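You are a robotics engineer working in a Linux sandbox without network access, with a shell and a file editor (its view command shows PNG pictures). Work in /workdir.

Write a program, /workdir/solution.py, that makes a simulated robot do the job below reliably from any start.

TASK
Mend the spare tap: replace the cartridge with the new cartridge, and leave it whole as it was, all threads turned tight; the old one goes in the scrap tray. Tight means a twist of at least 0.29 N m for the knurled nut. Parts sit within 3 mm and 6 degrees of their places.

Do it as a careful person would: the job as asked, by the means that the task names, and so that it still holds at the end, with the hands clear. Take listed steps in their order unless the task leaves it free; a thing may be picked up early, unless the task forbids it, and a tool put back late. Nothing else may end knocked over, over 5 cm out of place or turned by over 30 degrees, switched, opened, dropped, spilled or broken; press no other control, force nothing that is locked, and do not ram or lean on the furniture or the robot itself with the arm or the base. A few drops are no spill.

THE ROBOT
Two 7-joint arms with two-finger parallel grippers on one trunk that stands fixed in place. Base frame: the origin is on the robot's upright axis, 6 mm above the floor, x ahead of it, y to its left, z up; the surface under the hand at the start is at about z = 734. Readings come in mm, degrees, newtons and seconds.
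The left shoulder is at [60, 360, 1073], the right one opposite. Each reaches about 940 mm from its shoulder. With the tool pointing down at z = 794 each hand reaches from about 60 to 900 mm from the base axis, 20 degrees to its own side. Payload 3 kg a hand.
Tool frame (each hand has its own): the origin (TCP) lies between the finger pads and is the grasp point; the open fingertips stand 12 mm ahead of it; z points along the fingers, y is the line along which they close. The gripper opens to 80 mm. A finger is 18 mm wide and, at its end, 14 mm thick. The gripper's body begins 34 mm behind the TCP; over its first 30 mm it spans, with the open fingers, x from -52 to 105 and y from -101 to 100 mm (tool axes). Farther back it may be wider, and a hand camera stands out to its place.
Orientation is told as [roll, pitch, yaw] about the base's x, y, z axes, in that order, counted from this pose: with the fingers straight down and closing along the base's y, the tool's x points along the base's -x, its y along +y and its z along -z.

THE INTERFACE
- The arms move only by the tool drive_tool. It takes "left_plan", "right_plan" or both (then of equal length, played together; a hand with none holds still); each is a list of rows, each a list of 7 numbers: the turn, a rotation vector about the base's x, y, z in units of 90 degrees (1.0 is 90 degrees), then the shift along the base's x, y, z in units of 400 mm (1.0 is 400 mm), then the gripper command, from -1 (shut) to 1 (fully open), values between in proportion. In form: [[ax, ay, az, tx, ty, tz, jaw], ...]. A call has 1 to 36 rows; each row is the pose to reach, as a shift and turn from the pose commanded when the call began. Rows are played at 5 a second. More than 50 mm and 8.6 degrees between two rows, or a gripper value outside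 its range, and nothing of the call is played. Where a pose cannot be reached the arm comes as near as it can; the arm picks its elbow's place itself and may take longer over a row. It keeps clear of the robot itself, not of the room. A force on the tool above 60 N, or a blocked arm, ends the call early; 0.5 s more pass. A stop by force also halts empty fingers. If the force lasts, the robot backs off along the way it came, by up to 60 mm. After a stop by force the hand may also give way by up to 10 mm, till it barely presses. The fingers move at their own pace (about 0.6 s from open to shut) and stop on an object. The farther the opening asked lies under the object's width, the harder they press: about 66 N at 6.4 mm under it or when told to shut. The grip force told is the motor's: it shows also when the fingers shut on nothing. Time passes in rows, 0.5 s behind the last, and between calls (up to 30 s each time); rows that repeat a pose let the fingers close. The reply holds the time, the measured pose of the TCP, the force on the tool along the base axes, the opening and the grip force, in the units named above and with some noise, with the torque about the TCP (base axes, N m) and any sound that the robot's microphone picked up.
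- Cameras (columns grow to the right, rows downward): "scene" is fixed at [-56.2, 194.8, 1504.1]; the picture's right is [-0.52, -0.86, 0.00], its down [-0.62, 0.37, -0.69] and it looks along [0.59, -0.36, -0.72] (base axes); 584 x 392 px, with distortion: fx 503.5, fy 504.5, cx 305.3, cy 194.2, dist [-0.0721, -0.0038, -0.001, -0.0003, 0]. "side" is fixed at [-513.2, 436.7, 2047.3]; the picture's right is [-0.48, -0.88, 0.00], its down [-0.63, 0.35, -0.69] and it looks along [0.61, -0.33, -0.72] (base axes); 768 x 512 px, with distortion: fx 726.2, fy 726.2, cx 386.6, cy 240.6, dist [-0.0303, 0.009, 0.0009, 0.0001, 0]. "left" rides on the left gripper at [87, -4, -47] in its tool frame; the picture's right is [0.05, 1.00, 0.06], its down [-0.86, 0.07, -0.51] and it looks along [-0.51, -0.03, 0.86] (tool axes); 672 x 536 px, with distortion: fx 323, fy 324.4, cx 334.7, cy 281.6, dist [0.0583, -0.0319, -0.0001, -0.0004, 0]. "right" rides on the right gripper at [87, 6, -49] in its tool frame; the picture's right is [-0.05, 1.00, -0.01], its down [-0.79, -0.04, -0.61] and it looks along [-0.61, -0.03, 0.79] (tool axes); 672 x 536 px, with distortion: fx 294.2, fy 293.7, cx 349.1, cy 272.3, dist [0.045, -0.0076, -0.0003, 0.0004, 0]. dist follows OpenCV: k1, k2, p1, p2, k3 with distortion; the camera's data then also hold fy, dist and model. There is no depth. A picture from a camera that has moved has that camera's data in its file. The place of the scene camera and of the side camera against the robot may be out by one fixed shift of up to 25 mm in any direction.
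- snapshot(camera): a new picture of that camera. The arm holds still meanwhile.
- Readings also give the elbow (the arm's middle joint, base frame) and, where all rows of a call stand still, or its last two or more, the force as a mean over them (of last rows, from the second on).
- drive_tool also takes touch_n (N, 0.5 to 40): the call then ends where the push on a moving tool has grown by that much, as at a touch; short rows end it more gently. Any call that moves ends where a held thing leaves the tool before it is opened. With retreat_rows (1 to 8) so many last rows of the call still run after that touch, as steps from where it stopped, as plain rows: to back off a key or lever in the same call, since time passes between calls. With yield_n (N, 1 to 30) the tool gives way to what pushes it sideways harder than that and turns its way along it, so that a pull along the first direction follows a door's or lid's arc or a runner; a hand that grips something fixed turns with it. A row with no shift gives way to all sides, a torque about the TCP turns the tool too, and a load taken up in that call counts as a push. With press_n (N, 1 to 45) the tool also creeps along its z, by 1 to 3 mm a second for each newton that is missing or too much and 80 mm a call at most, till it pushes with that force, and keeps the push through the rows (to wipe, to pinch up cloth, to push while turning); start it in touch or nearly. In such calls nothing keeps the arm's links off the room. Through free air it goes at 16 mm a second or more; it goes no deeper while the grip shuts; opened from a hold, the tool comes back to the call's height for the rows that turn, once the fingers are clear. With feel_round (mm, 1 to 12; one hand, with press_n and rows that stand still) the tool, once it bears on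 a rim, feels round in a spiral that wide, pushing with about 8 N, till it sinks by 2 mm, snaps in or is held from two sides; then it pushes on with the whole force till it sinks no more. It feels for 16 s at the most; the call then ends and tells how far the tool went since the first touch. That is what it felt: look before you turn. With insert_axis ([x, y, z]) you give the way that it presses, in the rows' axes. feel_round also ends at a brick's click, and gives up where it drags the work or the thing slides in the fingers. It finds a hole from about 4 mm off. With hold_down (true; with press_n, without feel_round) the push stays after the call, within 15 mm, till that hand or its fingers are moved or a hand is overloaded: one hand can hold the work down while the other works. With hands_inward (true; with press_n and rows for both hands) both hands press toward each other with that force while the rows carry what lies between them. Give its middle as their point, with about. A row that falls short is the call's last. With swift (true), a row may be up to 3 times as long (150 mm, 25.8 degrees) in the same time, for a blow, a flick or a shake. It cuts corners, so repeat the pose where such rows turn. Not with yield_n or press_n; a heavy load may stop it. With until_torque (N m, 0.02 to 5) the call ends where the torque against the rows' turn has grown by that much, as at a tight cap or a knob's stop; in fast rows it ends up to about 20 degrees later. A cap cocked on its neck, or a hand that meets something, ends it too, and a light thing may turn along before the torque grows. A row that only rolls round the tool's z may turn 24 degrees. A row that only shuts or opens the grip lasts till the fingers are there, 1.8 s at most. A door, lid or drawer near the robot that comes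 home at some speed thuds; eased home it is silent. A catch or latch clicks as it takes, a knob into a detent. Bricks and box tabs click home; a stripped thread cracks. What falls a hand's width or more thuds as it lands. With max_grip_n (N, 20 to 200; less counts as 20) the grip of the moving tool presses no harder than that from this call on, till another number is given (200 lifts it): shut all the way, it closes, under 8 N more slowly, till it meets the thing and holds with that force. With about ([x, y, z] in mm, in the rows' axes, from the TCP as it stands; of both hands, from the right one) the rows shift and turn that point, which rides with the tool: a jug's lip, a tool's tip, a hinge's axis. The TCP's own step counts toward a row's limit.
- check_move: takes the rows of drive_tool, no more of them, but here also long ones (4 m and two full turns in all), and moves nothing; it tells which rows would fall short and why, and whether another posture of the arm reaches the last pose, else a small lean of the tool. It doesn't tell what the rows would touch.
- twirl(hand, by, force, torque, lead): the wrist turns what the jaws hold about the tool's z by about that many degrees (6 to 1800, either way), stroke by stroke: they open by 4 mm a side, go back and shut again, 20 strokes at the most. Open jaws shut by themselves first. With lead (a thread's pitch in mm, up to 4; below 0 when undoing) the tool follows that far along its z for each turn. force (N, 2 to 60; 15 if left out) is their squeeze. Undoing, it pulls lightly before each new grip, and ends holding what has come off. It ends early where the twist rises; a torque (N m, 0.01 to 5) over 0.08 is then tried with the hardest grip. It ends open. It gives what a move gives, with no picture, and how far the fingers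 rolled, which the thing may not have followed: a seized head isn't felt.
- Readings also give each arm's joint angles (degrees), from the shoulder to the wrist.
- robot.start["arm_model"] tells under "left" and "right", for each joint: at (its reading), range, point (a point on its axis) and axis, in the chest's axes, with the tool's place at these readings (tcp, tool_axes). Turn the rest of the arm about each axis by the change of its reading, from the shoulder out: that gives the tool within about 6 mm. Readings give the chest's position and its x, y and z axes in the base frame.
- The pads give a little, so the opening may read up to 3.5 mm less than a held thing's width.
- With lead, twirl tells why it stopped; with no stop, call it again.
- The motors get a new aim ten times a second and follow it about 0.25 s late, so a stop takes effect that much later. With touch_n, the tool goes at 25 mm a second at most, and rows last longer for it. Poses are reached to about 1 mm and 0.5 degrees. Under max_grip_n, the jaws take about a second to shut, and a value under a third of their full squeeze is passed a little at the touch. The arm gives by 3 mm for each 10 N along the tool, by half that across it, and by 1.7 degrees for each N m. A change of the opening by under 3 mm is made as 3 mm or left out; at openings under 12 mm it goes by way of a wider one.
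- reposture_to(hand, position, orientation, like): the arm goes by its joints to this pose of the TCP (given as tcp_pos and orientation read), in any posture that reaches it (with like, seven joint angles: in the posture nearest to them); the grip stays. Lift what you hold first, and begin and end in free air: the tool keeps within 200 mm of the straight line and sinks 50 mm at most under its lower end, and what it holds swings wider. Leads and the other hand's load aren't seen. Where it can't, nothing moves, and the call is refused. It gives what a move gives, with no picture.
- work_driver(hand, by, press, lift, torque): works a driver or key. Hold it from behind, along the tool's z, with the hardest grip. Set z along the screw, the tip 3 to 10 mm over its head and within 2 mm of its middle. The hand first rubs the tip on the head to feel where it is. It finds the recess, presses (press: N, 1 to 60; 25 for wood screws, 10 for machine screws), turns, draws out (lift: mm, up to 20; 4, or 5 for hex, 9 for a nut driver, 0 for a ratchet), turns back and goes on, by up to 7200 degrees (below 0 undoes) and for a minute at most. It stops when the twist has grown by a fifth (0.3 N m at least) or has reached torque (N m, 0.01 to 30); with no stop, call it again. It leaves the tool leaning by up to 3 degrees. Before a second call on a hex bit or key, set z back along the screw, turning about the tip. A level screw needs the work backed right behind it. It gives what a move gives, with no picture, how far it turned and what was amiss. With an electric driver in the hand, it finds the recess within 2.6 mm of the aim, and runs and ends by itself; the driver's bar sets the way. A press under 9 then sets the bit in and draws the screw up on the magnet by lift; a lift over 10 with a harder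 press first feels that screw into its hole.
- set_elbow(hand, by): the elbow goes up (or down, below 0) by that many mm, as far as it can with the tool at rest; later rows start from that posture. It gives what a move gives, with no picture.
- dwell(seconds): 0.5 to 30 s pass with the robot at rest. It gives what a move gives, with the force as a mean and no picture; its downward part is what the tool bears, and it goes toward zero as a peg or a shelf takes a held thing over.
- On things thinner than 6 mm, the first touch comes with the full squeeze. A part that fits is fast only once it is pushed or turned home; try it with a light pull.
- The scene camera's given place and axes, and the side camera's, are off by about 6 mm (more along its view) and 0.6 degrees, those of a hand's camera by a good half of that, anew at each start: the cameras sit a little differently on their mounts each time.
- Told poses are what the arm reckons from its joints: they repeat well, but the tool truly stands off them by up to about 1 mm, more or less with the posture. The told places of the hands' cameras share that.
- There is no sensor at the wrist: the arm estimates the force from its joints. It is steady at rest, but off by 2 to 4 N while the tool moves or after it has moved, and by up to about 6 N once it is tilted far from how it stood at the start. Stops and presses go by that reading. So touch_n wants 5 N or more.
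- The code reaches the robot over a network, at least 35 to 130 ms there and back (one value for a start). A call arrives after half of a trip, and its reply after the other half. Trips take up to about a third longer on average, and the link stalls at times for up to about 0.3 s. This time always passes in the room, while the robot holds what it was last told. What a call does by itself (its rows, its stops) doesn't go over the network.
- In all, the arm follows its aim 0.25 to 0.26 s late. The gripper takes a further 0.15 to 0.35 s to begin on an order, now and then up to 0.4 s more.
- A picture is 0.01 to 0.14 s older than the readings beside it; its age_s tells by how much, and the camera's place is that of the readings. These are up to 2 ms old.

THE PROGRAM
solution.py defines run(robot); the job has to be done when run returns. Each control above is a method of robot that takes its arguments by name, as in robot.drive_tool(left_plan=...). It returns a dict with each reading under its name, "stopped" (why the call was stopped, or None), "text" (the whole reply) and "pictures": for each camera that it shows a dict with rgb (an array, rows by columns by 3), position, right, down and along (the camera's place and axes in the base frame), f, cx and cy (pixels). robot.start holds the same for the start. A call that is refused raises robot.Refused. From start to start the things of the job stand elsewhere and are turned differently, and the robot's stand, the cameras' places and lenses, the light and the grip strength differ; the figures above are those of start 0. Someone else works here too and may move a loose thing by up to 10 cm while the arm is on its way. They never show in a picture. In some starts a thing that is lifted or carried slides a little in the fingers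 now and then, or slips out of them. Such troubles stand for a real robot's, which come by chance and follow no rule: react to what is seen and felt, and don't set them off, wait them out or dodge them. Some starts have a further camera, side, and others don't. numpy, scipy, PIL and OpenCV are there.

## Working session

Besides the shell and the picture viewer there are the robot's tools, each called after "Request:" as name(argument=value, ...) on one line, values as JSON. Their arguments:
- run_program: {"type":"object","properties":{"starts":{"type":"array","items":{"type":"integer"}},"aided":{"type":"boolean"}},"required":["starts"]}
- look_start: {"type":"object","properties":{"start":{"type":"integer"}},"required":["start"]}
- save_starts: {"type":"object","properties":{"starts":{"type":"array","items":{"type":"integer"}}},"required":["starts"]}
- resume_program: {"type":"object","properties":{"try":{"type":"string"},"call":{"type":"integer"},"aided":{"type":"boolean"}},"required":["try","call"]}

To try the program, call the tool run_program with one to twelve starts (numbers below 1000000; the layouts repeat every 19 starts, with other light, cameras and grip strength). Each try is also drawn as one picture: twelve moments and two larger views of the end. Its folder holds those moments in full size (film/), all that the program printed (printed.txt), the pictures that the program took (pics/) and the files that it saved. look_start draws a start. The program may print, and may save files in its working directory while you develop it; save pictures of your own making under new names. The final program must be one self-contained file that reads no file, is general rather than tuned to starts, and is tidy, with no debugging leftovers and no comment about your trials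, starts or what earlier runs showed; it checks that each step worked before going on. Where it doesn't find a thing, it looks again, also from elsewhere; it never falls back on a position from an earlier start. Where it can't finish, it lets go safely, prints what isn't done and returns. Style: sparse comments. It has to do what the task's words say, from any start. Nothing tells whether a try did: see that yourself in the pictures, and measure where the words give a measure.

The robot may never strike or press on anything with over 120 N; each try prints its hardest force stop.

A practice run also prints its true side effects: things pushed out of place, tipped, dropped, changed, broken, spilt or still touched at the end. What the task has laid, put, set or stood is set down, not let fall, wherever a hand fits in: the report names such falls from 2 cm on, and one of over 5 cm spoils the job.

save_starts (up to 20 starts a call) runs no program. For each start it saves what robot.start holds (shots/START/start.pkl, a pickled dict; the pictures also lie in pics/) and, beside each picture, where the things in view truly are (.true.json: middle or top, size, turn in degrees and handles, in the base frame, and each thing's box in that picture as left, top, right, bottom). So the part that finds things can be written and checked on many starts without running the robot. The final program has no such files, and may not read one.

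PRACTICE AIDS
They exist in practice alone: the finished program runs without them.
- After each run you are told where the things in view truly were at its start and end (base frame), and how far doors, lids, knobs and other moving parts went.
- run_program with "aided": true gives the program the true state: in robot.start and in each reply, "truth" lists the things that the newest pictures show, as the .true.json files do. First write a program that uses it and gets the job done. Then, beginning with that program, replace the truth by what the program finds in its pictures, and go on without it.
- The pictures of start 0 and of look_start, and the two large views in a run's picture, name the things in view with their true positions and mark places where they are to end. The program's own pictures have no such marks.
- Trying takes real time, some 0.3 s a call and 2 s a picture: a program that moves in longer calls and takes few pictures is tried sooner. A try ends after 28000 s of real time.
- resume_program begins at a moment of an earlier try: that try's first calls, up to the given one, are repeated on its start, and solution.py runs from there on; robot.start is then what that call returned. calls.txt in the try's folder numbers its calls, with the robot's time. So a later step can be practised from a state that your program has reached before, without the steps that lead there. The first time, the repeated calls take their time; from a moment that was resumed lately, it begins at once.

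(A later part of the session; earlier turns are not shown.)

Request:
run_program(starts=[66,68,72,73,74,75,76,77], aided=true)

```text
start 66: the program ran to its end; ended at 3953 s after 1302 calls; force stops 0; side effects: mx nut was dropped, not set down; mx handle was dropped, not set down; mx cartridge was dropped, not set down; picture: runs/030_start66/film.png
truly, at the start (base frame, mm): new cartridge middle [617.0, 56.0, 778.0], turned -154.0 degrees; cover dome middle [551.0, 84.0, 847.0], turned -89.0 degrees; mixer handle middle [516.0, 83.0, 891.0], turned -89.0 degrees; scrap top [564.0, -76.0, 741.0], turned -86.0 degrees; cream gift box right front ear middle [517.0, 412.0, 738.0], turned to -0.0 degrees (shut 90.0, open 0.0); cream gift box right inner wall middle [625.0, 435.0, 738.0], turned to 0.0 degrees (shut 90.0, open 0.0); cream gift box right wall top middle [600.0, 454.0, 738.0], turned to 0.0 degrees (shut 90.0, open 0.0); spare tap leaflet middle [825.0, 157.0, 870.0], turned -75.0 degrees; cream gift box right outer wall middle [574.0, 474.0, 738.0], turned to -0.0 degrees (shut 90.0, open 0.0); palm brush middle [488.0, -234.0, 770.0], turned -68.0 degrees; scrap tray middle [564.0, -76.0, 749.0], turned -86.0 degrees; cream gift box front wall middle [425.0, 482.0, 738.0], turned to 0.0 degrees (shut 90.0, open 0.0); cream gift box right back ear middle [619.0, 545.0, 738.0], turned to 0.0 degrees (shut 90.0, open 0.0); pink pump head middle [592.0, -268.0, 748.0], turned -98.0 degrees; green soap bottle middle [673.0, -324.0, 786.0], turned -97.0 degrees; pink soap bottle middle [748.0, -229.0, 786.0], turned -111.0 degrees
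truly, at the end (base frame, mm): new cartridge middle [549.0, 84.0, 849.0], turned -89.0 degrees; cover dome middle [551.0, 84.0, 847.0], turned 19.0 degrees; mixer handle middle [505.0, 157.0, 767.0], turned -41.0 degrees; cartridge middle [593.0, -64.0, 781.0], turned -83.0 degrees; scrap top [595.0, -64.0, 741.0], turned -76.0 degrees; cream gift box left front ear middle [335.0, 553.0, 738.0], turned to -0.0 degrees (shut 90.0, open 0.0); cream gift box left outer wall middle [380.0, 624.0, 738.0], turned to -0.0 degrees (shut 90.0, open 0.0); cream gift box left wall top middle [355.0, 644.0, 738.0], turned to 0.0 degrees (shut 90.0, open 0.0); cream gift box front wall middle [425.0, 482.0, 738.0], turned to 0.0 degrees (shut 90.0, open 0.0); cream gift box left inner wall middle [330.0, 663.0, 738.0], turned to 0.0 degrees (shut 90.0, open 0.0); cream gift box middle [477.0, 549.0, 738.0], turned -38.0 degrees; drip grid middle [512.0, -521.0, 749.0], turned -71.0 degrees; cream gift box left back ear middle [438.0, 686.0, 738.0], turned to 0.0 degrees (shut 90.0, open 0.0)
truly, parts that move: cream gift box right front ear turns from 90 (shut) to 0 (open) degrees: -0 at the start, -0 to -0 on the way, -0 at the end; cream gift box right inner wall turns from 90 (shut) to 0 (open) degrees: 0 at the start, 0 to 0 on the way, 0 at the end; cream gift box right wall top turns from 90 (shut) to 0 (open) degrees: 0 at the start, 0 to 0 on the way, 0 at the end; cream gift box right outer wall turns from 90 (shut) to 0 (open) degrees: -0 at the start, -0 to -0 on the way, -0 at the end; cream gift box front wall turns from 90 (shut) to 0 (open) degrees: 0 at the start, 0 to 0 on the way, 0 at the end; cream gift box right back ear turns from 90 (shut) to 0 (open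) degrees: 0 at the start, 0 to 0 on the way, 0 at the end; cream gift box left front ear turns from 90 (shut) to 0 (open) degrees: -0 at the start, -0 to -0 on the way, -0 at the end; cream gift box back wall turns from 90 (shut) to 0 (open) degrees: -0 at the start, -0 to -0 on the way, -0 at the end
Not done: fit the handle
calls 1302 t 3953.2 cpu 3491

start 68: the program ran to its end; ended at 1064 s after 533 calls; force stops 0; side effects: none; picture: runs/030_start68/film.png
truly, at the start (base frame, mm): new cartridge middle [436.0, 76.0, 768.0], turned -134.0 degrees; cover dome middle [499.0, -34.0, 831.0], turned -86.0 degrees; mixer handle middle [467.0, -37.0, 871.0], turned -86.0 degrees; scrap top [605.0, 136.0, 735.0], turned -166.0 degrees; scrap tray middle [605.0, 136.0, 743.0], turned -166.0 degrees; palm brush middle [497.0, -382.0, 768.0], turned -64.0 degrees; cream gift box right lid wing middle [493.0, 306.0, 732.0], turned to 0.0 degrees (shut 90.0, open 0.0); pink soap bottle middle [644.0, -373.0, 780.0], turned -116.0 degrees; cream gift box tuck flap middle [622.0, 318.0, 732.0], turned to -0.0 degrees (shut 90.0, open 0.0); cream gift box lid middle [568.0, 377.0, 732.0], turned to -0.0 degrees (shut 90.0, open 0.0); pink pump head middle [580.0, -430.0, 742.0], turned -85.0 degrees; cream gift box right back ear middle [426.0, 361.0, 732.0], turned to 0.0 degrees (shut 90.0, open 0.0); spare tap leaflet middle [816.0, -2.0, 864.0], turned -82.0 degrees; green soap bottle middle [728.0, -398.0, 780.0], turned -30.0 degrees
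truly, at the end (base frame, mm): new cartridge middle [498.0, -35.0, 834.0], turned -85.0 degrees; cover dome middle [499.0, -34.0, 831.0], turned -10.0 degrees; mixer handle middle [467.0, -37.0, 871.0], turned -85.0 degrees; cartridge middle [610.0, 136.0, 751.0], turned -133.0 degrees; scrap top [605.0, 137.0, 735.0], turned -166.0 degrees; cream gift box right front ear middle [312.0, 485.0, 732.0], turned to -0.0 degrees (shut 90.0, open 0.0); cream gift box front wall middle [395.0, 564.0, 732.0], turned to 0.0 degrees (shut 90.0, open 0.0); cream gift box right outer wall middle [363.0, 418.0, 732.0], turned to -0.0 degrees (shut 90.0, open 0.0); cream gift box middle [453.0, 501.0, 732.0], turned -137.0 degrees; cream gift box right wall top middle [339.0, 396.0, 732.0], turned to 0.0 degrees (shut 90.0, open 0.0); cream gift box right inner wall middle [316.0, 375.0, 732.0], turned to 0.0 degrees (shut 90.0, open 0.0)
truly, parts that move: cream gift box right lid wing turns from 90 (shut) to 0 (open) degrees: 0 at the start, 0 to 0 on the way, 0 at the end; cream gift box tuck flap turns from 90 (shut) to 0 (open) degrees: -0 at the start, -0 to -0 on the way, -0 at the end; cream gift box lid turns from 90 (shut) to 0 (open) degrees: -0 at the start, -0 to -0 on the way, -0 at the end; cream gift box right back ear turns from 90 (shut) to 0 (open) degrees: 0 at the start, 0 to 0 on the way, 0 at the end; cream gift box right inner wall turns from 90 (shut) to 0 (open) degrees: 0 at the start, 0 to 0 on the way, 0 at the end; cream gift box right wall top turns from 90 (shut) to 0 (open) degrees: 0 at the start, 0 to 0 on the way, 0 at the end; cream gift box right outer wall turns from 90 (shut) to 0 (open) degrees: -0 at the start, -0 to -0 on the way, -0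 at the end; cream gift box back wall turns from 90 (shut) to 0 (open) degrees: -0 at the start, -0 to -0 on the way, -0 at the end
The tap is mended.
calls 533 t 1063.8 cpu 159

start 72: the program ran to its end; ended at 785 s after 420 calls; force stops 0; side effects: none; picture: runs/030_start72/film.png
truly, at the start (base frame, mm): new cartridge middle [537.0, 101.0, 769.0], turned 77.0 degrees; cover dome middle [468.0, 35.0, 833.0], turned -89.0 degrees; mixer handle middle [436.0, 34.0, 874.0], turned -89.0 degrees; scrap top [493.0, -90.0, 736.0], turned -102.0 degrees; pink soap bottle middle [646.0, -282.0, 781.0], turned -81.0 degrees; palm brush middle [505.0, -261.0, 768.0], turned -77.0 degrees; green soap bottle middle [579.0, -379.0, 781.0], turned -73.0 degrees; spare tap leaflet middle [770.0, 94.0, 864.0], turned -94.0 degrees; cream gift box right lid wing middle [503.0, 316.0, 733.0], turned to 0.0 degrees (shut 90.0, open 0.0); scrap tray middle [493.0, -90.0, 744.0], turned -102.0 degrees; pink pump head middle [479.0, -325.0, 742.0], turned -100.0 degrees; cream gift box tuck flap middle [621.0, 371.0, 733.0], turned to -0.0 degrees (shut 90.0, open 0.0); cream gift box right back ear middle [421.0, 346.0, 733.0], turned to 0.0 degrees (shut 90.0, open 0.0); cream gift box lid middle [550.0, 408.0, 733.0], turned to -0.0 degrees (shut 90.0, open 0.0); soap set leaflet middle [864.0, -477.0, 864.0], turned -83.0 degrees; cream gift box back wall middle [475.0, 447.0, 733.0], turned to -0.0 degrees (shut 90.0, open 0.0)
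truly, at the end (base frame, mm): new cartridge middle [467.0, 35.0, 836.0], turned -88.0 degrees; cover dome middle [468.0, 35.0, 833.0], turned -89.0 degrees; mixer handle middle [436.0, 34.0, 874.0], turned -88.0 degrees; cartridge middle [492.0, -89.0, 773.0], turned -89.0 degrees; scrap top [493.0, -90.0, 736.0], turned -102.0 degrees; cream gift box front wall middle [324.0, 526.0, 733.0], turned to 0.0 degrees (shut 90.0, open 0.0); cream gift box middle [399.0, 486.0, 733.0], turned -118.0 degrees; drip grid middle [421.0, -497.0, 742.0], turned -92.0 degrees; cream gift box left front ear middle [378.0, 627.0, 733.0], turned to -0.0 degrees (shut 90.0, open 0.0); cream gift box right front ear middle [272.0, 424.0, 733.0], turned to -0.0 degrees (shut 90.0, open 0.0); cream gift box left outer wall middle [456.0, 595.0, 733.0], turned to -0.0 degrees (shut 90.0, open 0.0); cream gift box right outer wall middle [343.0, 378.0, 733.0], turned to -0.0 degrees (shut 90.0, open 0.0); cream gift box left wall top middle [471.0, 624.0, 733.0], turned to 0.0 degrees (shut 90.0, open 0.0)
truly, parts that move: cream gift box right lid wing turns from 90 (shut) to 0 (open) degrees: 0 at the start, 0 to 0 on the way, 0 at the end; cream gift box tuck flap turns from 90 (shut) to 0 (open) degrees: -0 at the start, -0 to -0 on the way, -0 at the end; cream gift box right back ear turns from 90 (shut) to 0 (open) degrees: 0 at the start, 0 to 0 on the way, 0 at the end; cream gift box lid turns from 90 (shut) to 0 (open) degrees: -0 at the start, -0 to -0 on the way, -0 at the end; cream gift box back wall turns from 90 (shut) to 0 (open) degrees: -0 at the start, -0 to -0 on the way, -0 at the end; cream gift box right inner wall turns from 90 (shut) to 0 (open) degrees: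 0 at the start, 0 to 0 on the way, 0 at the end; cream gift box right wall top turns from 90 (shut) to 0 (open) degrees: 0 at the start, 0 to 0 on the way, 0 at the end; cream gift box right outer wall turns from 90 (shut) to 0 (open) degrees: -0 at the start, -0 to -0 on the way, -0 at the end
The tap is mended.
calls 420 t 784.8 cpu 154

start 73: the program ran to its end; ended at 802 s after 433 calls; force stops 0; side effects: none; picture: runs/030_start73/film.png
truly, at the start (base frame, mm): new cartridge middle [398.0, 258.0, 787.0], turned 142.0 degrees; cover dome middle [454.0, 110.0, 851.0], turned -83.0 degrees; mixer handle middle [422.0, 106.0, 892.0], turned -83.0 degrees; scrap top [512.0, -29.0, 753.0], turned -97.0 degrees; pink soap bottle middle [670.0, -184.0, 798.0], turned -109.0 degrees; spare tap leaflet middle [693.0, 237.0, 882.0], turned -82.0 degrees; green soap bottle middle [657.0, -270.0, 798.0], turned -65.0 degrees; palm brush middle [504.0, -184.0, 783.0], turned -33.0 degrees; pink pump head middle [551.0, -244.0, 760.0], turned -88.0 degrees; cream gift box right inner wall middle [478.0, 518.0, 750.0], turned to 0.0 degrees (shut 90.0, open 0.0); scrap tray middle [512.0, -29.0, 761.0], turned -97.0 degrees; cream gift box right front ear middle [368.0, 530.0, 750.0], turned to -0.0 degrees (shut 90.0, open 0.0); cream gift box right wall top middle [460.0, 544.0, 750.0], turned to 0.0 degrees (shut 90.0, open 0.0); cream gift box right outer wall middle [442.0, 571.0, 750.0], turned to -0.0 degrees (shut 90.0, open 0.0)
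truly, at the end (base frame, mm): new cartridge middle [453.0, 110.0, 854.0], turned -84.0 degrees; cover dome middle [454.0, 110.0, 851.0], turned -83.0 degrees; mixer handle middle [422.0, 107.0, 892.0], turned -84.0 degrees; cartridge middle [510.0, -28.0, 791.0], turned -82.0 degrees; scrap top [512.0, -29.0, 753.0], turned -97.0 degrees; cream gift box right front ear middle [368.0, 530.0, 750.0], turned to -0.0 degrees (shut 90.0, open 0.0); cream gift box front wall middle [303.0, 625.0, 750.0], turned to 0.0 degrees (shut 90.0, open 0.0); cream gift box right outer wall middle [442.0, 571.0, 750.0], turned to -0.0 degrees (shut 90.0, open 0.0); cream gift box middle [374.0, 673.0, 750.0], turned -56.0 degrees; cream gift box right inner wall middle [478.0, 518.0, 750.0], turned to 0.0 degrees (shut 90.0, open 0.0); drip grid middle [495.0, -515.0, 759.0], turned -108.0 degrees; cream gift box right back ear middle [508.0, 625.0, 750.0], turned to 0.0 degrees (shut 90.0, open 0.0)
truly, parts that move: cream gift box right inner wall turns from 90 (shut) to 0 (open) degrees: 0 at the start, 0 to 0 on the way, 0 at the end; cream gift box right front ear turns from 90 (shut) to 0 (open) degrees: -0 at the start, -0 to -0 on the way, -0 at the end; cream gift box right wall top turns from 90 (shut) to 0 (open) degrees: 0 at the start, 0 to 0 on the way, 0 at the end; cream gift box right outer wall turns from 90 (shut) to 0 (open) degrees: -0 at the start, -0 to -0 on the way, -0 at the end; cream gift box right back ear turns from 90 (shut) to 0 (open) degrees: 0 at the start, 0 to 0 on the way, 0 at the end; cream gift box front wall turns from 90 (shut) to 0 (open) degrees: 0 at the start, 0 to 0 on the way, 0 at the end; cream gift box left front ear turns from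 90 (shut) to 0 (open) degrees: -0 at the start, -0 to -0 on the way, -0 at the end
The tap is mended.
calls 433 t 802.4 cpu 82

start 74: the program ran to its end; ended at 664 s after 342 calls; force stops 0; side effects: none; picture: runs/030_start74/film.png
truly, at the start (base frame, mm): new cartridge middle [572.0, 162.0, 783.0], turned -83.0 degrees; cover dome middle [575.0, -39.0, 852.0], turned -92.0 degrees; mixer handle middle [540.0, -38.0, 896.0], turned -92.0 degrees; scrap top [608.0, -187.0, 747.0], turned -87.0 degrees; scrap tray middle [608.0, -187.0, 755.0], turned -87.0 degrees; cream gift box right inner wall middle [530.0, 220.0, 744.0], turned to 0.0 degrees (shut 90.0, open 0.0); cream gift box right back ear middle [623.0, 280.0, 744.0], turned to 0.0 degrees (shut 90.0, open 0.0); pink soap bottle middle [739.0, -352.0, 792.0], turned -45.0 degrees; cream gift box right wall top middle [534.0, 252.0, 744.0], turned to 0.0 degrees (shut 90.0, open 0.0); cream gift box right lid wing middle [710.0, 279.0, 744.0], turned to 0.0 degrees (shut 90.0, open 0.0); cream gift box right outer wall middle [539.0, 284.0, 744.0], turned to -0.0 degrees (shut 90.0, open 0.0); palm brush middle [505.0, -391.0, 777.0], turned -89.0 degrees; green soap bottle middle [674.0, -438.0, 792.0], turned -97.0 degrees; spare tap leaflet middle [870.0, -6.0, 876.0], turned -107.0 degrees; pink pump head middle [579.0, -408.0, 753.0], turned -125.0 degrees; cream gift box right front ear middle [457.0, 303.0, 744.0], turned to -0.0 degrees (shut 90.0, open 0.0)
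truly, at the end (base frame, mm): new cartridge middle [572.0, 162.0, 783.0], turned -83.0 degrees; knurled nut middle [575.0, -39.0, 849.0], turned -92.0 degrees; cover dome middle [587.0, -26.0, 882.0], turned -88.0 degrees; mixer handle middle [527.0, 103.0, 760.0], turned -146.0 degrees; cartridge middle [574.0, -38.0, 855.0], turned -92.0 degrees; scrap top [608.0, -187.0, 747.0], turned -87.0 degrees; cream gift box left front ear middle [489.0, 531.0, 744.0], turned to -0.0 degrees (shut 90.0, open 0.0); palm brush middle [505.0, -391.0, 777.0], turned -89.0 degrees; drip grid middle [503.0, -609.0, 755.0], turned -80.0 degrees; cream gift box front wall middle [472.0, 417.0, 744.0], turned to 0.0 degrees (shut 90.0, open 0.0)
truly, parts that move: cream gift box right inner wall turns from 90 (shut) to 0 (open) degrees: 0 at the start, 0 to 0 on the way, 0 at the end; cream gift box right back ear turns from 90 (shut) to 0 (open) degrees: 0 at the start, 0 to 0 on the way, 0 at the end; cream gift box right wall top turns from 90 (shut) to 0 (open) degrees: 0 at the start, 0 to 0 on the way, 0 at the end; cream gift box right lid wing turns from 90 (shut) to 0 (open) degrees: 0 at the start, 0 to 0 on the way, 0 at the end; cream gift box right outer wall turns from 90 (shut) to 0 (open) degrees: -0 at the start, -0 to -0 on the way, -0 at the end; cream gift box right front ear turns from 90 (shut) to 0 (open) degrees: -0 at the start, -0 to -0 on the way, -0 at the end; cream gift box back wall turns from 90 (shut) to 0 (open) degrees: -0 at the start, -0 to -0 on the way, -0 at the end; cream gift box lid turns from 90 (shut) to 0 (open) degrees: -0 at the start, -0 to -0 on the way, -0 at the end
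Not done: take off the dome
calls 342 t 664.2 cpu 177

start 75: the program ran to its end; ended at 860 s after 444 calls; force stops 0; side effects: none; picture: runs/030_start75/film.png
truly, at the start (base frame, mm): new cartridge middle [433.0, 328.0, 771.0], turned 89.0 degrees; cover dome middle [431.0, 106.0, 832.0], turned -83.0 degrees; mixer handle middle [401.0, 102.0, 870.0], turned -83.0 degrees; scrap top [491.0, -49.0, 739.0], turned -78.0 degrees; scrap tray middle [491.0, -49.0, 748.0], turned -78.0 degrees; spare tap leaflet middle [678.0, 162.0, 868.0], turned -90.0 degrees; palm brush middle [422.0, -242.0, 770.0], turned -116.0 degrees; cream gift box right lid wing middle [478.0, 437.0, 736.0], turned to 0.0 degrees (shut 90.0, open 0.0); cream gift box tuck flap middle [601.0, 478.0, 736.0], turned to -0.0 degrees (shut 90.0, open 0.0); pink soap bottle middle [636.0, -190.0, 784.0], turned -68.0 degrees; pink pump head middle [537.0, -231.0, 746.0], turned -74.0 degrees; cream gift box lid middle [535.0, 523.0, 736.0], turned to -0.0 degrees (shut 90.0, open 0.0); cream gift box right back ear middle [400.0, 475.0, 736.0], turned to 0.0 degrees (shut 90.0, open 0.0); cream gift box back wall middle [465.0, 570.0, 736.0], turned to -0.0 degrees (shut 90.0, open 0.0); green soap bottle middle [602.0, -289.0, 784.0], turned -77.0 degrees
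truly, at the end (base frame, mm): new cartridge middle [433.0, 328.0, 771.0], turned 89.0 degrees; knurled nut middle [431.0, 106.0, 829.0], turned -83.0 degrees; cover dome middle [444.0, 99.0, 858.0], turned -88.0 degrees; mixer handle middle [398.0, 240.0, 751.0], turned -157.0 degrees; scrap top [491.0, -49.0, 739.0], turned -78.0 degrees; cream gift box right outer wall middle [326.0, 516.0, 736.0], turned to -0.0 degrees (shut 90.0, open 0.0); cream gift box right wall top middle [308.0, 490.0, 736.0], turned to 0.0 degrees (shut 90.0, open 0.0); cream gift box right front ear middle [260.0, 570.0, 736.0], turned to -0.0 degrees (shut 90.0, open 0.0); cream gift box right inner wall middle [290.0, 463.0, 736.0], turned to 0.0 degrees (shut 90.0, open 0.0); cream gift box right back ear middle [400.0, 475.0, 736.0], turned to 0.0 degrees (shut 90.0, open 0.0); cream gift box middle [395.0, 618.0, 736.0], turned -124.0 degrees; cream gift box front wall middle [324.0, 666.0, 736.0], turned to 0.0 degrees (shut 90.0, open 0.0); cream gift box back wall middle [465.0, 570.0, 736.0], turned to -0.0 degrees (shut 90.0, open 0.0); drip grid middle [475.0, -433.0, 746.0], turned -83.0 degrees
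truly, parts that move: cream gift box right lid wing turns from 90 (shut) to 0 (open) degrees: 0 at the start, 0 to 0 on the way, 0 at the end; cream gift box tuck flap turns from 90 (shut) to 0 (open) degrees: -0 at the start, -0 to -0 on the way, -0 at the end; cream gift box lid turns from 90 (shut) to 0 (open) degrees: -0 at the start, -0 to -0 on the way, -0 at the end; cream gift box right back ear turns from 90 (shut) to 0 (open) degrees: 0 at the start, 0 to 0 on the way, 0 at the end; cream gift box back wall turns from 90 (shut) to 0 (open) degrees: -0 at the start, -0 to -0 on the way, -0 at the end; cream gift box right inner wall turns from 90 (shut) to 0 (open) degrees: 0 at the start, 0 to 0 on the way, 0 at the end; cream gift box right wall top turns from 90 (shut) to 0 (open) degrees: 0 at the start, 0 to 0 on the way, 0 at the end; cream gift box right outer wall turns from 90 (shut) to 0 (open) degrees: -0 at the start, -0 to -0 on the way, -0 at the end
Not done: take off the nut
calls 444 t 859.7 cpu 165

start 76: the program ran to its end; ended at 1212 s after 619 calls; force stops 0; side effects: none; picture: runs/030_start76/film.png
truly, at the start (base frame, mm): new cartridge middle [444.0, 90.0, 773.0], turned 89.0 degrees; cover dome middle [448.0, -40.0, 838.0], turned -83.0 degrees; mixer handle middle [415.0, -44.0, 879.0], turned -83.0 degrees; scrap top [496.0, -176.0, 738.0], turned -88.0 degrees; spare tap leaflet middle [698.0, 37.0, 867.0], turned -65.0 degrees; palm brush middle [410.0, -367.0, 769.0], turned -88.0 degrees; cream gift box right lid wing middle [494.0, 356.0, 736.0], turned to 0.0 degrees (shut 90.0, open 0.0); scrap tray middle [496.0, -176.0, 746.0], turned -88.0 degrees; cream gift box right back ear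 middle [410.0, 334.0, 736.0], turned to 0.0 degrees (shut 90.0, open 0.0); pink soap bottle middle [646.0, -334.0, 783.0], turned -78.0 degrees; pink pump head middle [542.0, -385.0, 745.0], turned -64.0 degrees; green soap bottle middle [613.0, -425.0, 783.0], turned -81.0 degrees; cream gift box tuck flap middle [560.0, 468.0, 736.0], turned to -0.0 degrees (shut 90.0, open 0.0); cream gift box lid middle [481.0, 459.0, 736.0], turned to -0.0 degrees (shut 90.0, open 0.0); cream gift box right inner wall middle [335.0, 253.0, 736.0], turned to 0.0 degrees (shut 90.0, open 0.0); cream gift box right wall top middle [331.0, 284.0, 736.0], turned to 0.0 degrees (shut 90.0, open 0.0)
truly, at the end (base frame, mm): new cartridge middle [447.0, -41.0, 840.0], turned -83.0 degrees; cover dome middle [448.0, -40.0, 838.0], turned -65.0 degrees; mixer handle middle [415.0, -44.0, 879.0], turned -83.0 degrees; cartridge middle [495.0, -176.0, 777.0], turned -81.0 degrees; scrap top [496.0, -176.0, 738.0], turned -88.0 degrees; cream gift box left outer wall middle [298.0, 560.0, 736.0], turned to -0.0 degrees (shut 90.0, open 0.0); cream gift box left back ear middle [382.0, 562.0, 736.0], turned to 0.0 degrees (shut 90.0, open 0.0); cream gift box left wall top middle [294.0, 592.0, 736.0], turned to 0.0 degrees (shut 90.0, open 0.0); cream gift box left inner wall middle [290.0, 624.0, 736.0], turned to 0.0 degrees (shut 90.0, open 0.0); cream gift box middle [313.0, 438.0, 736.0], turned -83.0 degrees; cream gift box left front ear middle [215.0, 542.0, 736.0], turned to -0.0 degrees (shut 90.0, open 0.0); cream gift box back wall middle [398.0, 449.0, 736.0], turned to -0.0 degrees (shut 90.0, open 0.0); palm brush middle [410.0, -367.0, 769.0], turned -88.0 degrees; drip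 grid middle [461.0, -584.0, 746.0], turned -55.0 degrees; cream gift box left lid wing middle [469.0, 561.0, 736.0], turned to 0.0 degrees (shut 90.0, open 0.0); cream gift box front wall middle [228.0, 428.0, 736.0], turned to 0.0 degrees (shut 90.0, open 0.0)
truly, parts that move: cream gift box right lid wing turns from 90 (shut) to 0 (open) degrees: 0 at the start, 0 to 0 on the way, 0 at the end; cream gift box right back ear turns from 90 (shut) to 0 (open) degrees: 0 at the start, 0 to 0 on the way, 0 at the end; cream gift box tuck flap turns from 90 (shut) to 0 (open) degrees: -0 at the start, -0 to -0 on the way, -0 at the end; cream gift box lid turns from 90 (shut) to 0 (open) degrees: -0 at the start, -0 to -0 on the way, -0 at the end; cream gift box right inner wall turns from 90 (shut) to 0 (open) degrees: 0 at the start, 0 to 0 on the way, 0 at the end; cream gift box right wall top turns from 90 (shut) to 0 (open) degrees: 0 at the start, 0 to 0 on the way, 0 at the end; cream gift box right outer wall turns from 90 (shut) to 0 (open) degrees: -0 at the start, -0 to -0 on the way, -0 at the end; cream gift box back wall turns from 90 (shut) to 0 (open) degrees: -0 at the start, -0 to -0 on the way, -0 at the end
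The tap is mended.
calls 619 t 1211.6 cpu 137

start 77: the program ran to its end; ended at 721 s after 409 calls; force stops 0; side effects: none; picture: runs/030_start77/film.png
truly, at the start (base frame, mm): new cartridge middle [724.0, 85.0, 770.0], turned -28.0 degrees; cover dome middle [601.0, 1.0, 835.0], turned -91.0 degrees; mixer handle middle [568.0, 1.0, 876.0], turned -91.0 degrees; scrap top [630.0, -127.0, 735.0], turned -79.0 degrees; cream gift box right front ear middle [508.0, 353.0, 733.0], turned to -0.0 degrees (shut 90.0, open 0.0); cream gift box right inner wall middle [611.0, 312.0, 733.0], turned to 0.0 degrees (shut 90.0, open 0.0); palm brush middle [580.0, -333.0, 767.0], turned -131.0 degrees; cream gift box right wall top middle [601.0, 342.0, 733.0], turned to 0.0 degrees (shut 90.0, open 0.0); scrap tray middle [630.0, -127.0, 743.0], turned -79.0 degrees; pink soap bottle middle [691.0, -336.0, 781.0], turned -65.0 degrees; cream gift box right outer wall middle [590.0, 372.0, 733.0], turned to -0.0 degrees (shut 90.0, open 0.0); cream gift box front wall middle [471.0, 462.0, 733.0], turned to 0.0 degrees (shut 90.0, open 0.0); cream gift box right back ear middle [668.0, 406.0, 733.0], turned to 0.0 degrees (shut 90.0, open 0.0); pink pump head middle [591.0, -437.0, 742.0], turned -85.0 degrees; cream gift box middle [552.0, 489.0, 733.0], turned -72.0 degrees; green soap bottle middle [760.0, -404.0, 781.0], turned -109.0 degrees
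truly, at the end (base frame, mm): new cartridge middle [599.0, 1.0, 837.0], turned -93.0 degrees; cover dome middle [601.0, 1.0, 835.0], turned -91.0 degrees; mixer handle middle [568.0, 2.0, 876.0], turned -92.0 degrees; cartridge middle [628.0, -127.0, 774.0], turned -113.0 degrees; scrap top [630.0, -127.0, 735.0], turned -79.0 degrees; cream gift box left front ear middle [435.0, 571.0, 733.0], turned to -0.0 degrees (shut 90.0, open 0.0); cream gift box front wall middle [471.0, 462.0, 733.0], turned to 0.0 degrees (shut 90.0, open 0.0)
truly, parts that move: cream gift box right front ear turns from 90 (shut) to 0 (open) degrees: -0 at the start, -0 to -0 on the way, -0 at the end; cream gift box right inner wall turns from 90 (shut) to 0 (open) degrees: 0 at the start, 0 to 0 on the way, 0 at the end; cream gift box right wall top turns from 90 (shut) to 0 (open) degrees: 0 at the start, 0 to 0 on the way, 0 at the end; cream gift box right outer wall turns from 90 (shut) to 0 (open) degrees: -0 at the start, -0 to -0 on the way, -0 at the end; cream gift box front wall turns from 90 (shut) to 0 (open) degrees: 0 at the start, 0 to 0 on the way, 0 at the end; cream gift box right back ear turns from 90 (shut) to 0 (open) degrees: 0 at the start, 0 to 0 on the way, 0 at the end; cream gift box right lid wing turns from 90 (shut) to 0 (open) degrees: 0 at the start, 0 to 0 on the way, 0 at the end; cream gift box back wall turns from 90 (shut) to 0 (open) degrees: -0 at the start, -0 to -0 on the way, -0 at the end
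The tap is mended.
calls 409 t 721.3 cpu 55
```

```bash
cd /workdir && python3 dev/ev.py runs/030_* 2>&1 | cut -c1-220 | head -120
```

```text
== runs/030_start66
70 ** DROP dome park [32, 14, 166]
102 find(1) dome = <[678,198,788] y-180 t180 s0.34> TRUE [583,99,929] y-54 t4
222 ** DROP new put_on [64, -28, 111]
256 find(1) new = <[624,107,756] y-177 t90 s0.49> TRUE ?
287 shifted new TRUE ?
360 ** DROP ring put_on [-86, -113, 166]
392 find(1) ring = <[487,-10,738] y0 s0.58> TRUE [551,84,853] y1 t0
421 shifted ring TRUE [551,84,853] y1 t0
433 !! pick ring ('it was no longer there') TRUE [551,84,853] y1 t0
474 ** DROP nut put_on [-67, 57, 166]
512 find(2) nut = <[438,135,763] y-86 t90 s0.44> TRUE [551,84,844] y1 t0
518 find(1) nut = <[438,135,763] y-87 t90 s0.44> TRUE [551,84,844] y1 t0
541 shifted nut TRUE [551,84,844] y1 t0
669 shifted dome TRUE [421,223,766] y-177 t90
678 find(1) dome = <[396,221,766] y2 t90 s0.41> TRUE [421,223,766] y-177 t90
699 shifted dome TRUE [448,154,762] y45 t0
747 ** DROP handle put_on [-6, 65, 166]
780 find(2) handle = <[581,36,775] y166 t91 s0.27> TRUE [505,157,767] y49 t89
840 find(6) handle = <[580,35,778] y-164 t88 s0.23> TRUE [505,157,767] y49 t89
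852 !! shift handle ('the fingers did not close on it') TRUE [505,157,767] y49 t89
862 find(1) handle = <[578,36,777] y-174 t90 s0.26> TRUE [505,157,767] y49 t89
958 find(9) handle = <[637,-101,759] y84 t90 s0.29> TRUE [505,157,767] y49 t89
1161 find(11) handle = <[518,-114,763] y-77 t90 s0.28> TRUE [505,157,767] y49 t89
== runs/030_start68
130 ** DROP nut park [5, -3, 154]
196 ** DROP old park [8, 13, 102]
255 find(4) old = <[676,87,749] y-155 t90 s0.28> TRUE [642,74,749] y-155 t90
278 shifted old TRUE [642,74,749] y-155 t90
285 find(1) old = <[676,88,749] y-154 t90 s0.26> TRUE [642,74,749] y-155 t90
307 shifted old TRUE [610,136,751] y-43 t90
315 find(1) old = <[618,98,752] y-75 t90 s0.28> TRUE [610,136,751] y-43 t90
379 find(1) nut = <[583,-35,732] y0 s0.66> TRUE [583,-35,749] y136 t0
== runs/030_start72
347 ** DROP handle put_on [-4, 41, 154]
374 find(1) handle = <[502,126,732] y-161 s0.53> TRUE [533,137,748] y-162 t0
== runs/030_start73
221 ** DROP ring put_on [-37, -137, 157]
253 find(1) ring = <[427,19,748] y0 s0.46> TRUE [427,20,754] y53 t0
280 shifted ring TRUE [389,-18,754] y77 t0
288 find(1) ring = <[389,-18,748] y0 s0.51> TRUE [389,-18,754] y77 t0
== runs/030_start74
73 ** DROP dome park [6, 9, 164]
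80 !! on_tap dome ('the left arm was stopped on its way') TRUE [588,-27,882] y3 t35
83 !! on_tap dome ('the left arm was stopped on its way') TRUE [587,-26,882] y3 t35
152 !! find dome ('it was not found') TRUE [587,-26,882] y2 t35
== runs/030_start75
72 ** DROP dome park [11, -4, 148]
79 !! on_tap dome ('the left arm was stopped on its way') TRUE [445,100,858] y3 t34
168 !! find dome ('it was not found') TRUE [444,100,858] y2 t32
325 find(7) dome = <[469,-413,760] y98 t90 s0.24> TRUE [444,100,858] y2 t32
333 !! take_off nut ('the fingers met something') TRUE [431,106,829] y7 t0
== runs/030_start76
190 ** DROP new put_on [-2, 73, 106]
222 find(1) new = <[471,32,751] y-111 t90 s0.44> TRUE [484,69,752] y-111 t90
248 shifted new TRUE [390,79,752] y87 t90
255 find(1) new = <[388,40,751] y-38 t90 s0.43> TRUE [390,79,752] y87 t90
279 shifted new TRUE [328,-152,773] y-46 t0
289 find(1) new = <[329,-152,734] y-42 s0.44> TRUE [328,-152,773] y-46 t0
403 ** DROP dome put_on [91, -18, 158]
441 find(2) dome = <[567,13,782] y-180 t180 s0.37> TRUE [539,-58,917] y21 t1
447 find(1) dome = <[567,13,782] y-180 t180 s0.38> TRUE [539,-58,917] y21 t1
456 !! park None ('there is no room to put it down')
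488 find(1) dome = <[355,-160,782] y-180 t180 s0.33> TRUE [355,-160,758] y-73 t180
514 shifted dome TRUE [327,-235,761] y-29 t90
523 find(1) dome = <[305,-223,760] y-28 t90 s0.33> TRUE [327,-235,761] y-29 t90
551 shifted dome TRUE [391,65,758] y-73 t0
560 find(1) dome = <[390,65,734] y0 s0.37> TRUE [391,65,758] y-73 t0
== runs/030_start77
157 !! set_down 732.48 ('it slipped out of the fingers')
187 find(1) ring = <[539,-126,732] y0 s0.51> TRUE [540,-126,736] y21 t0
```

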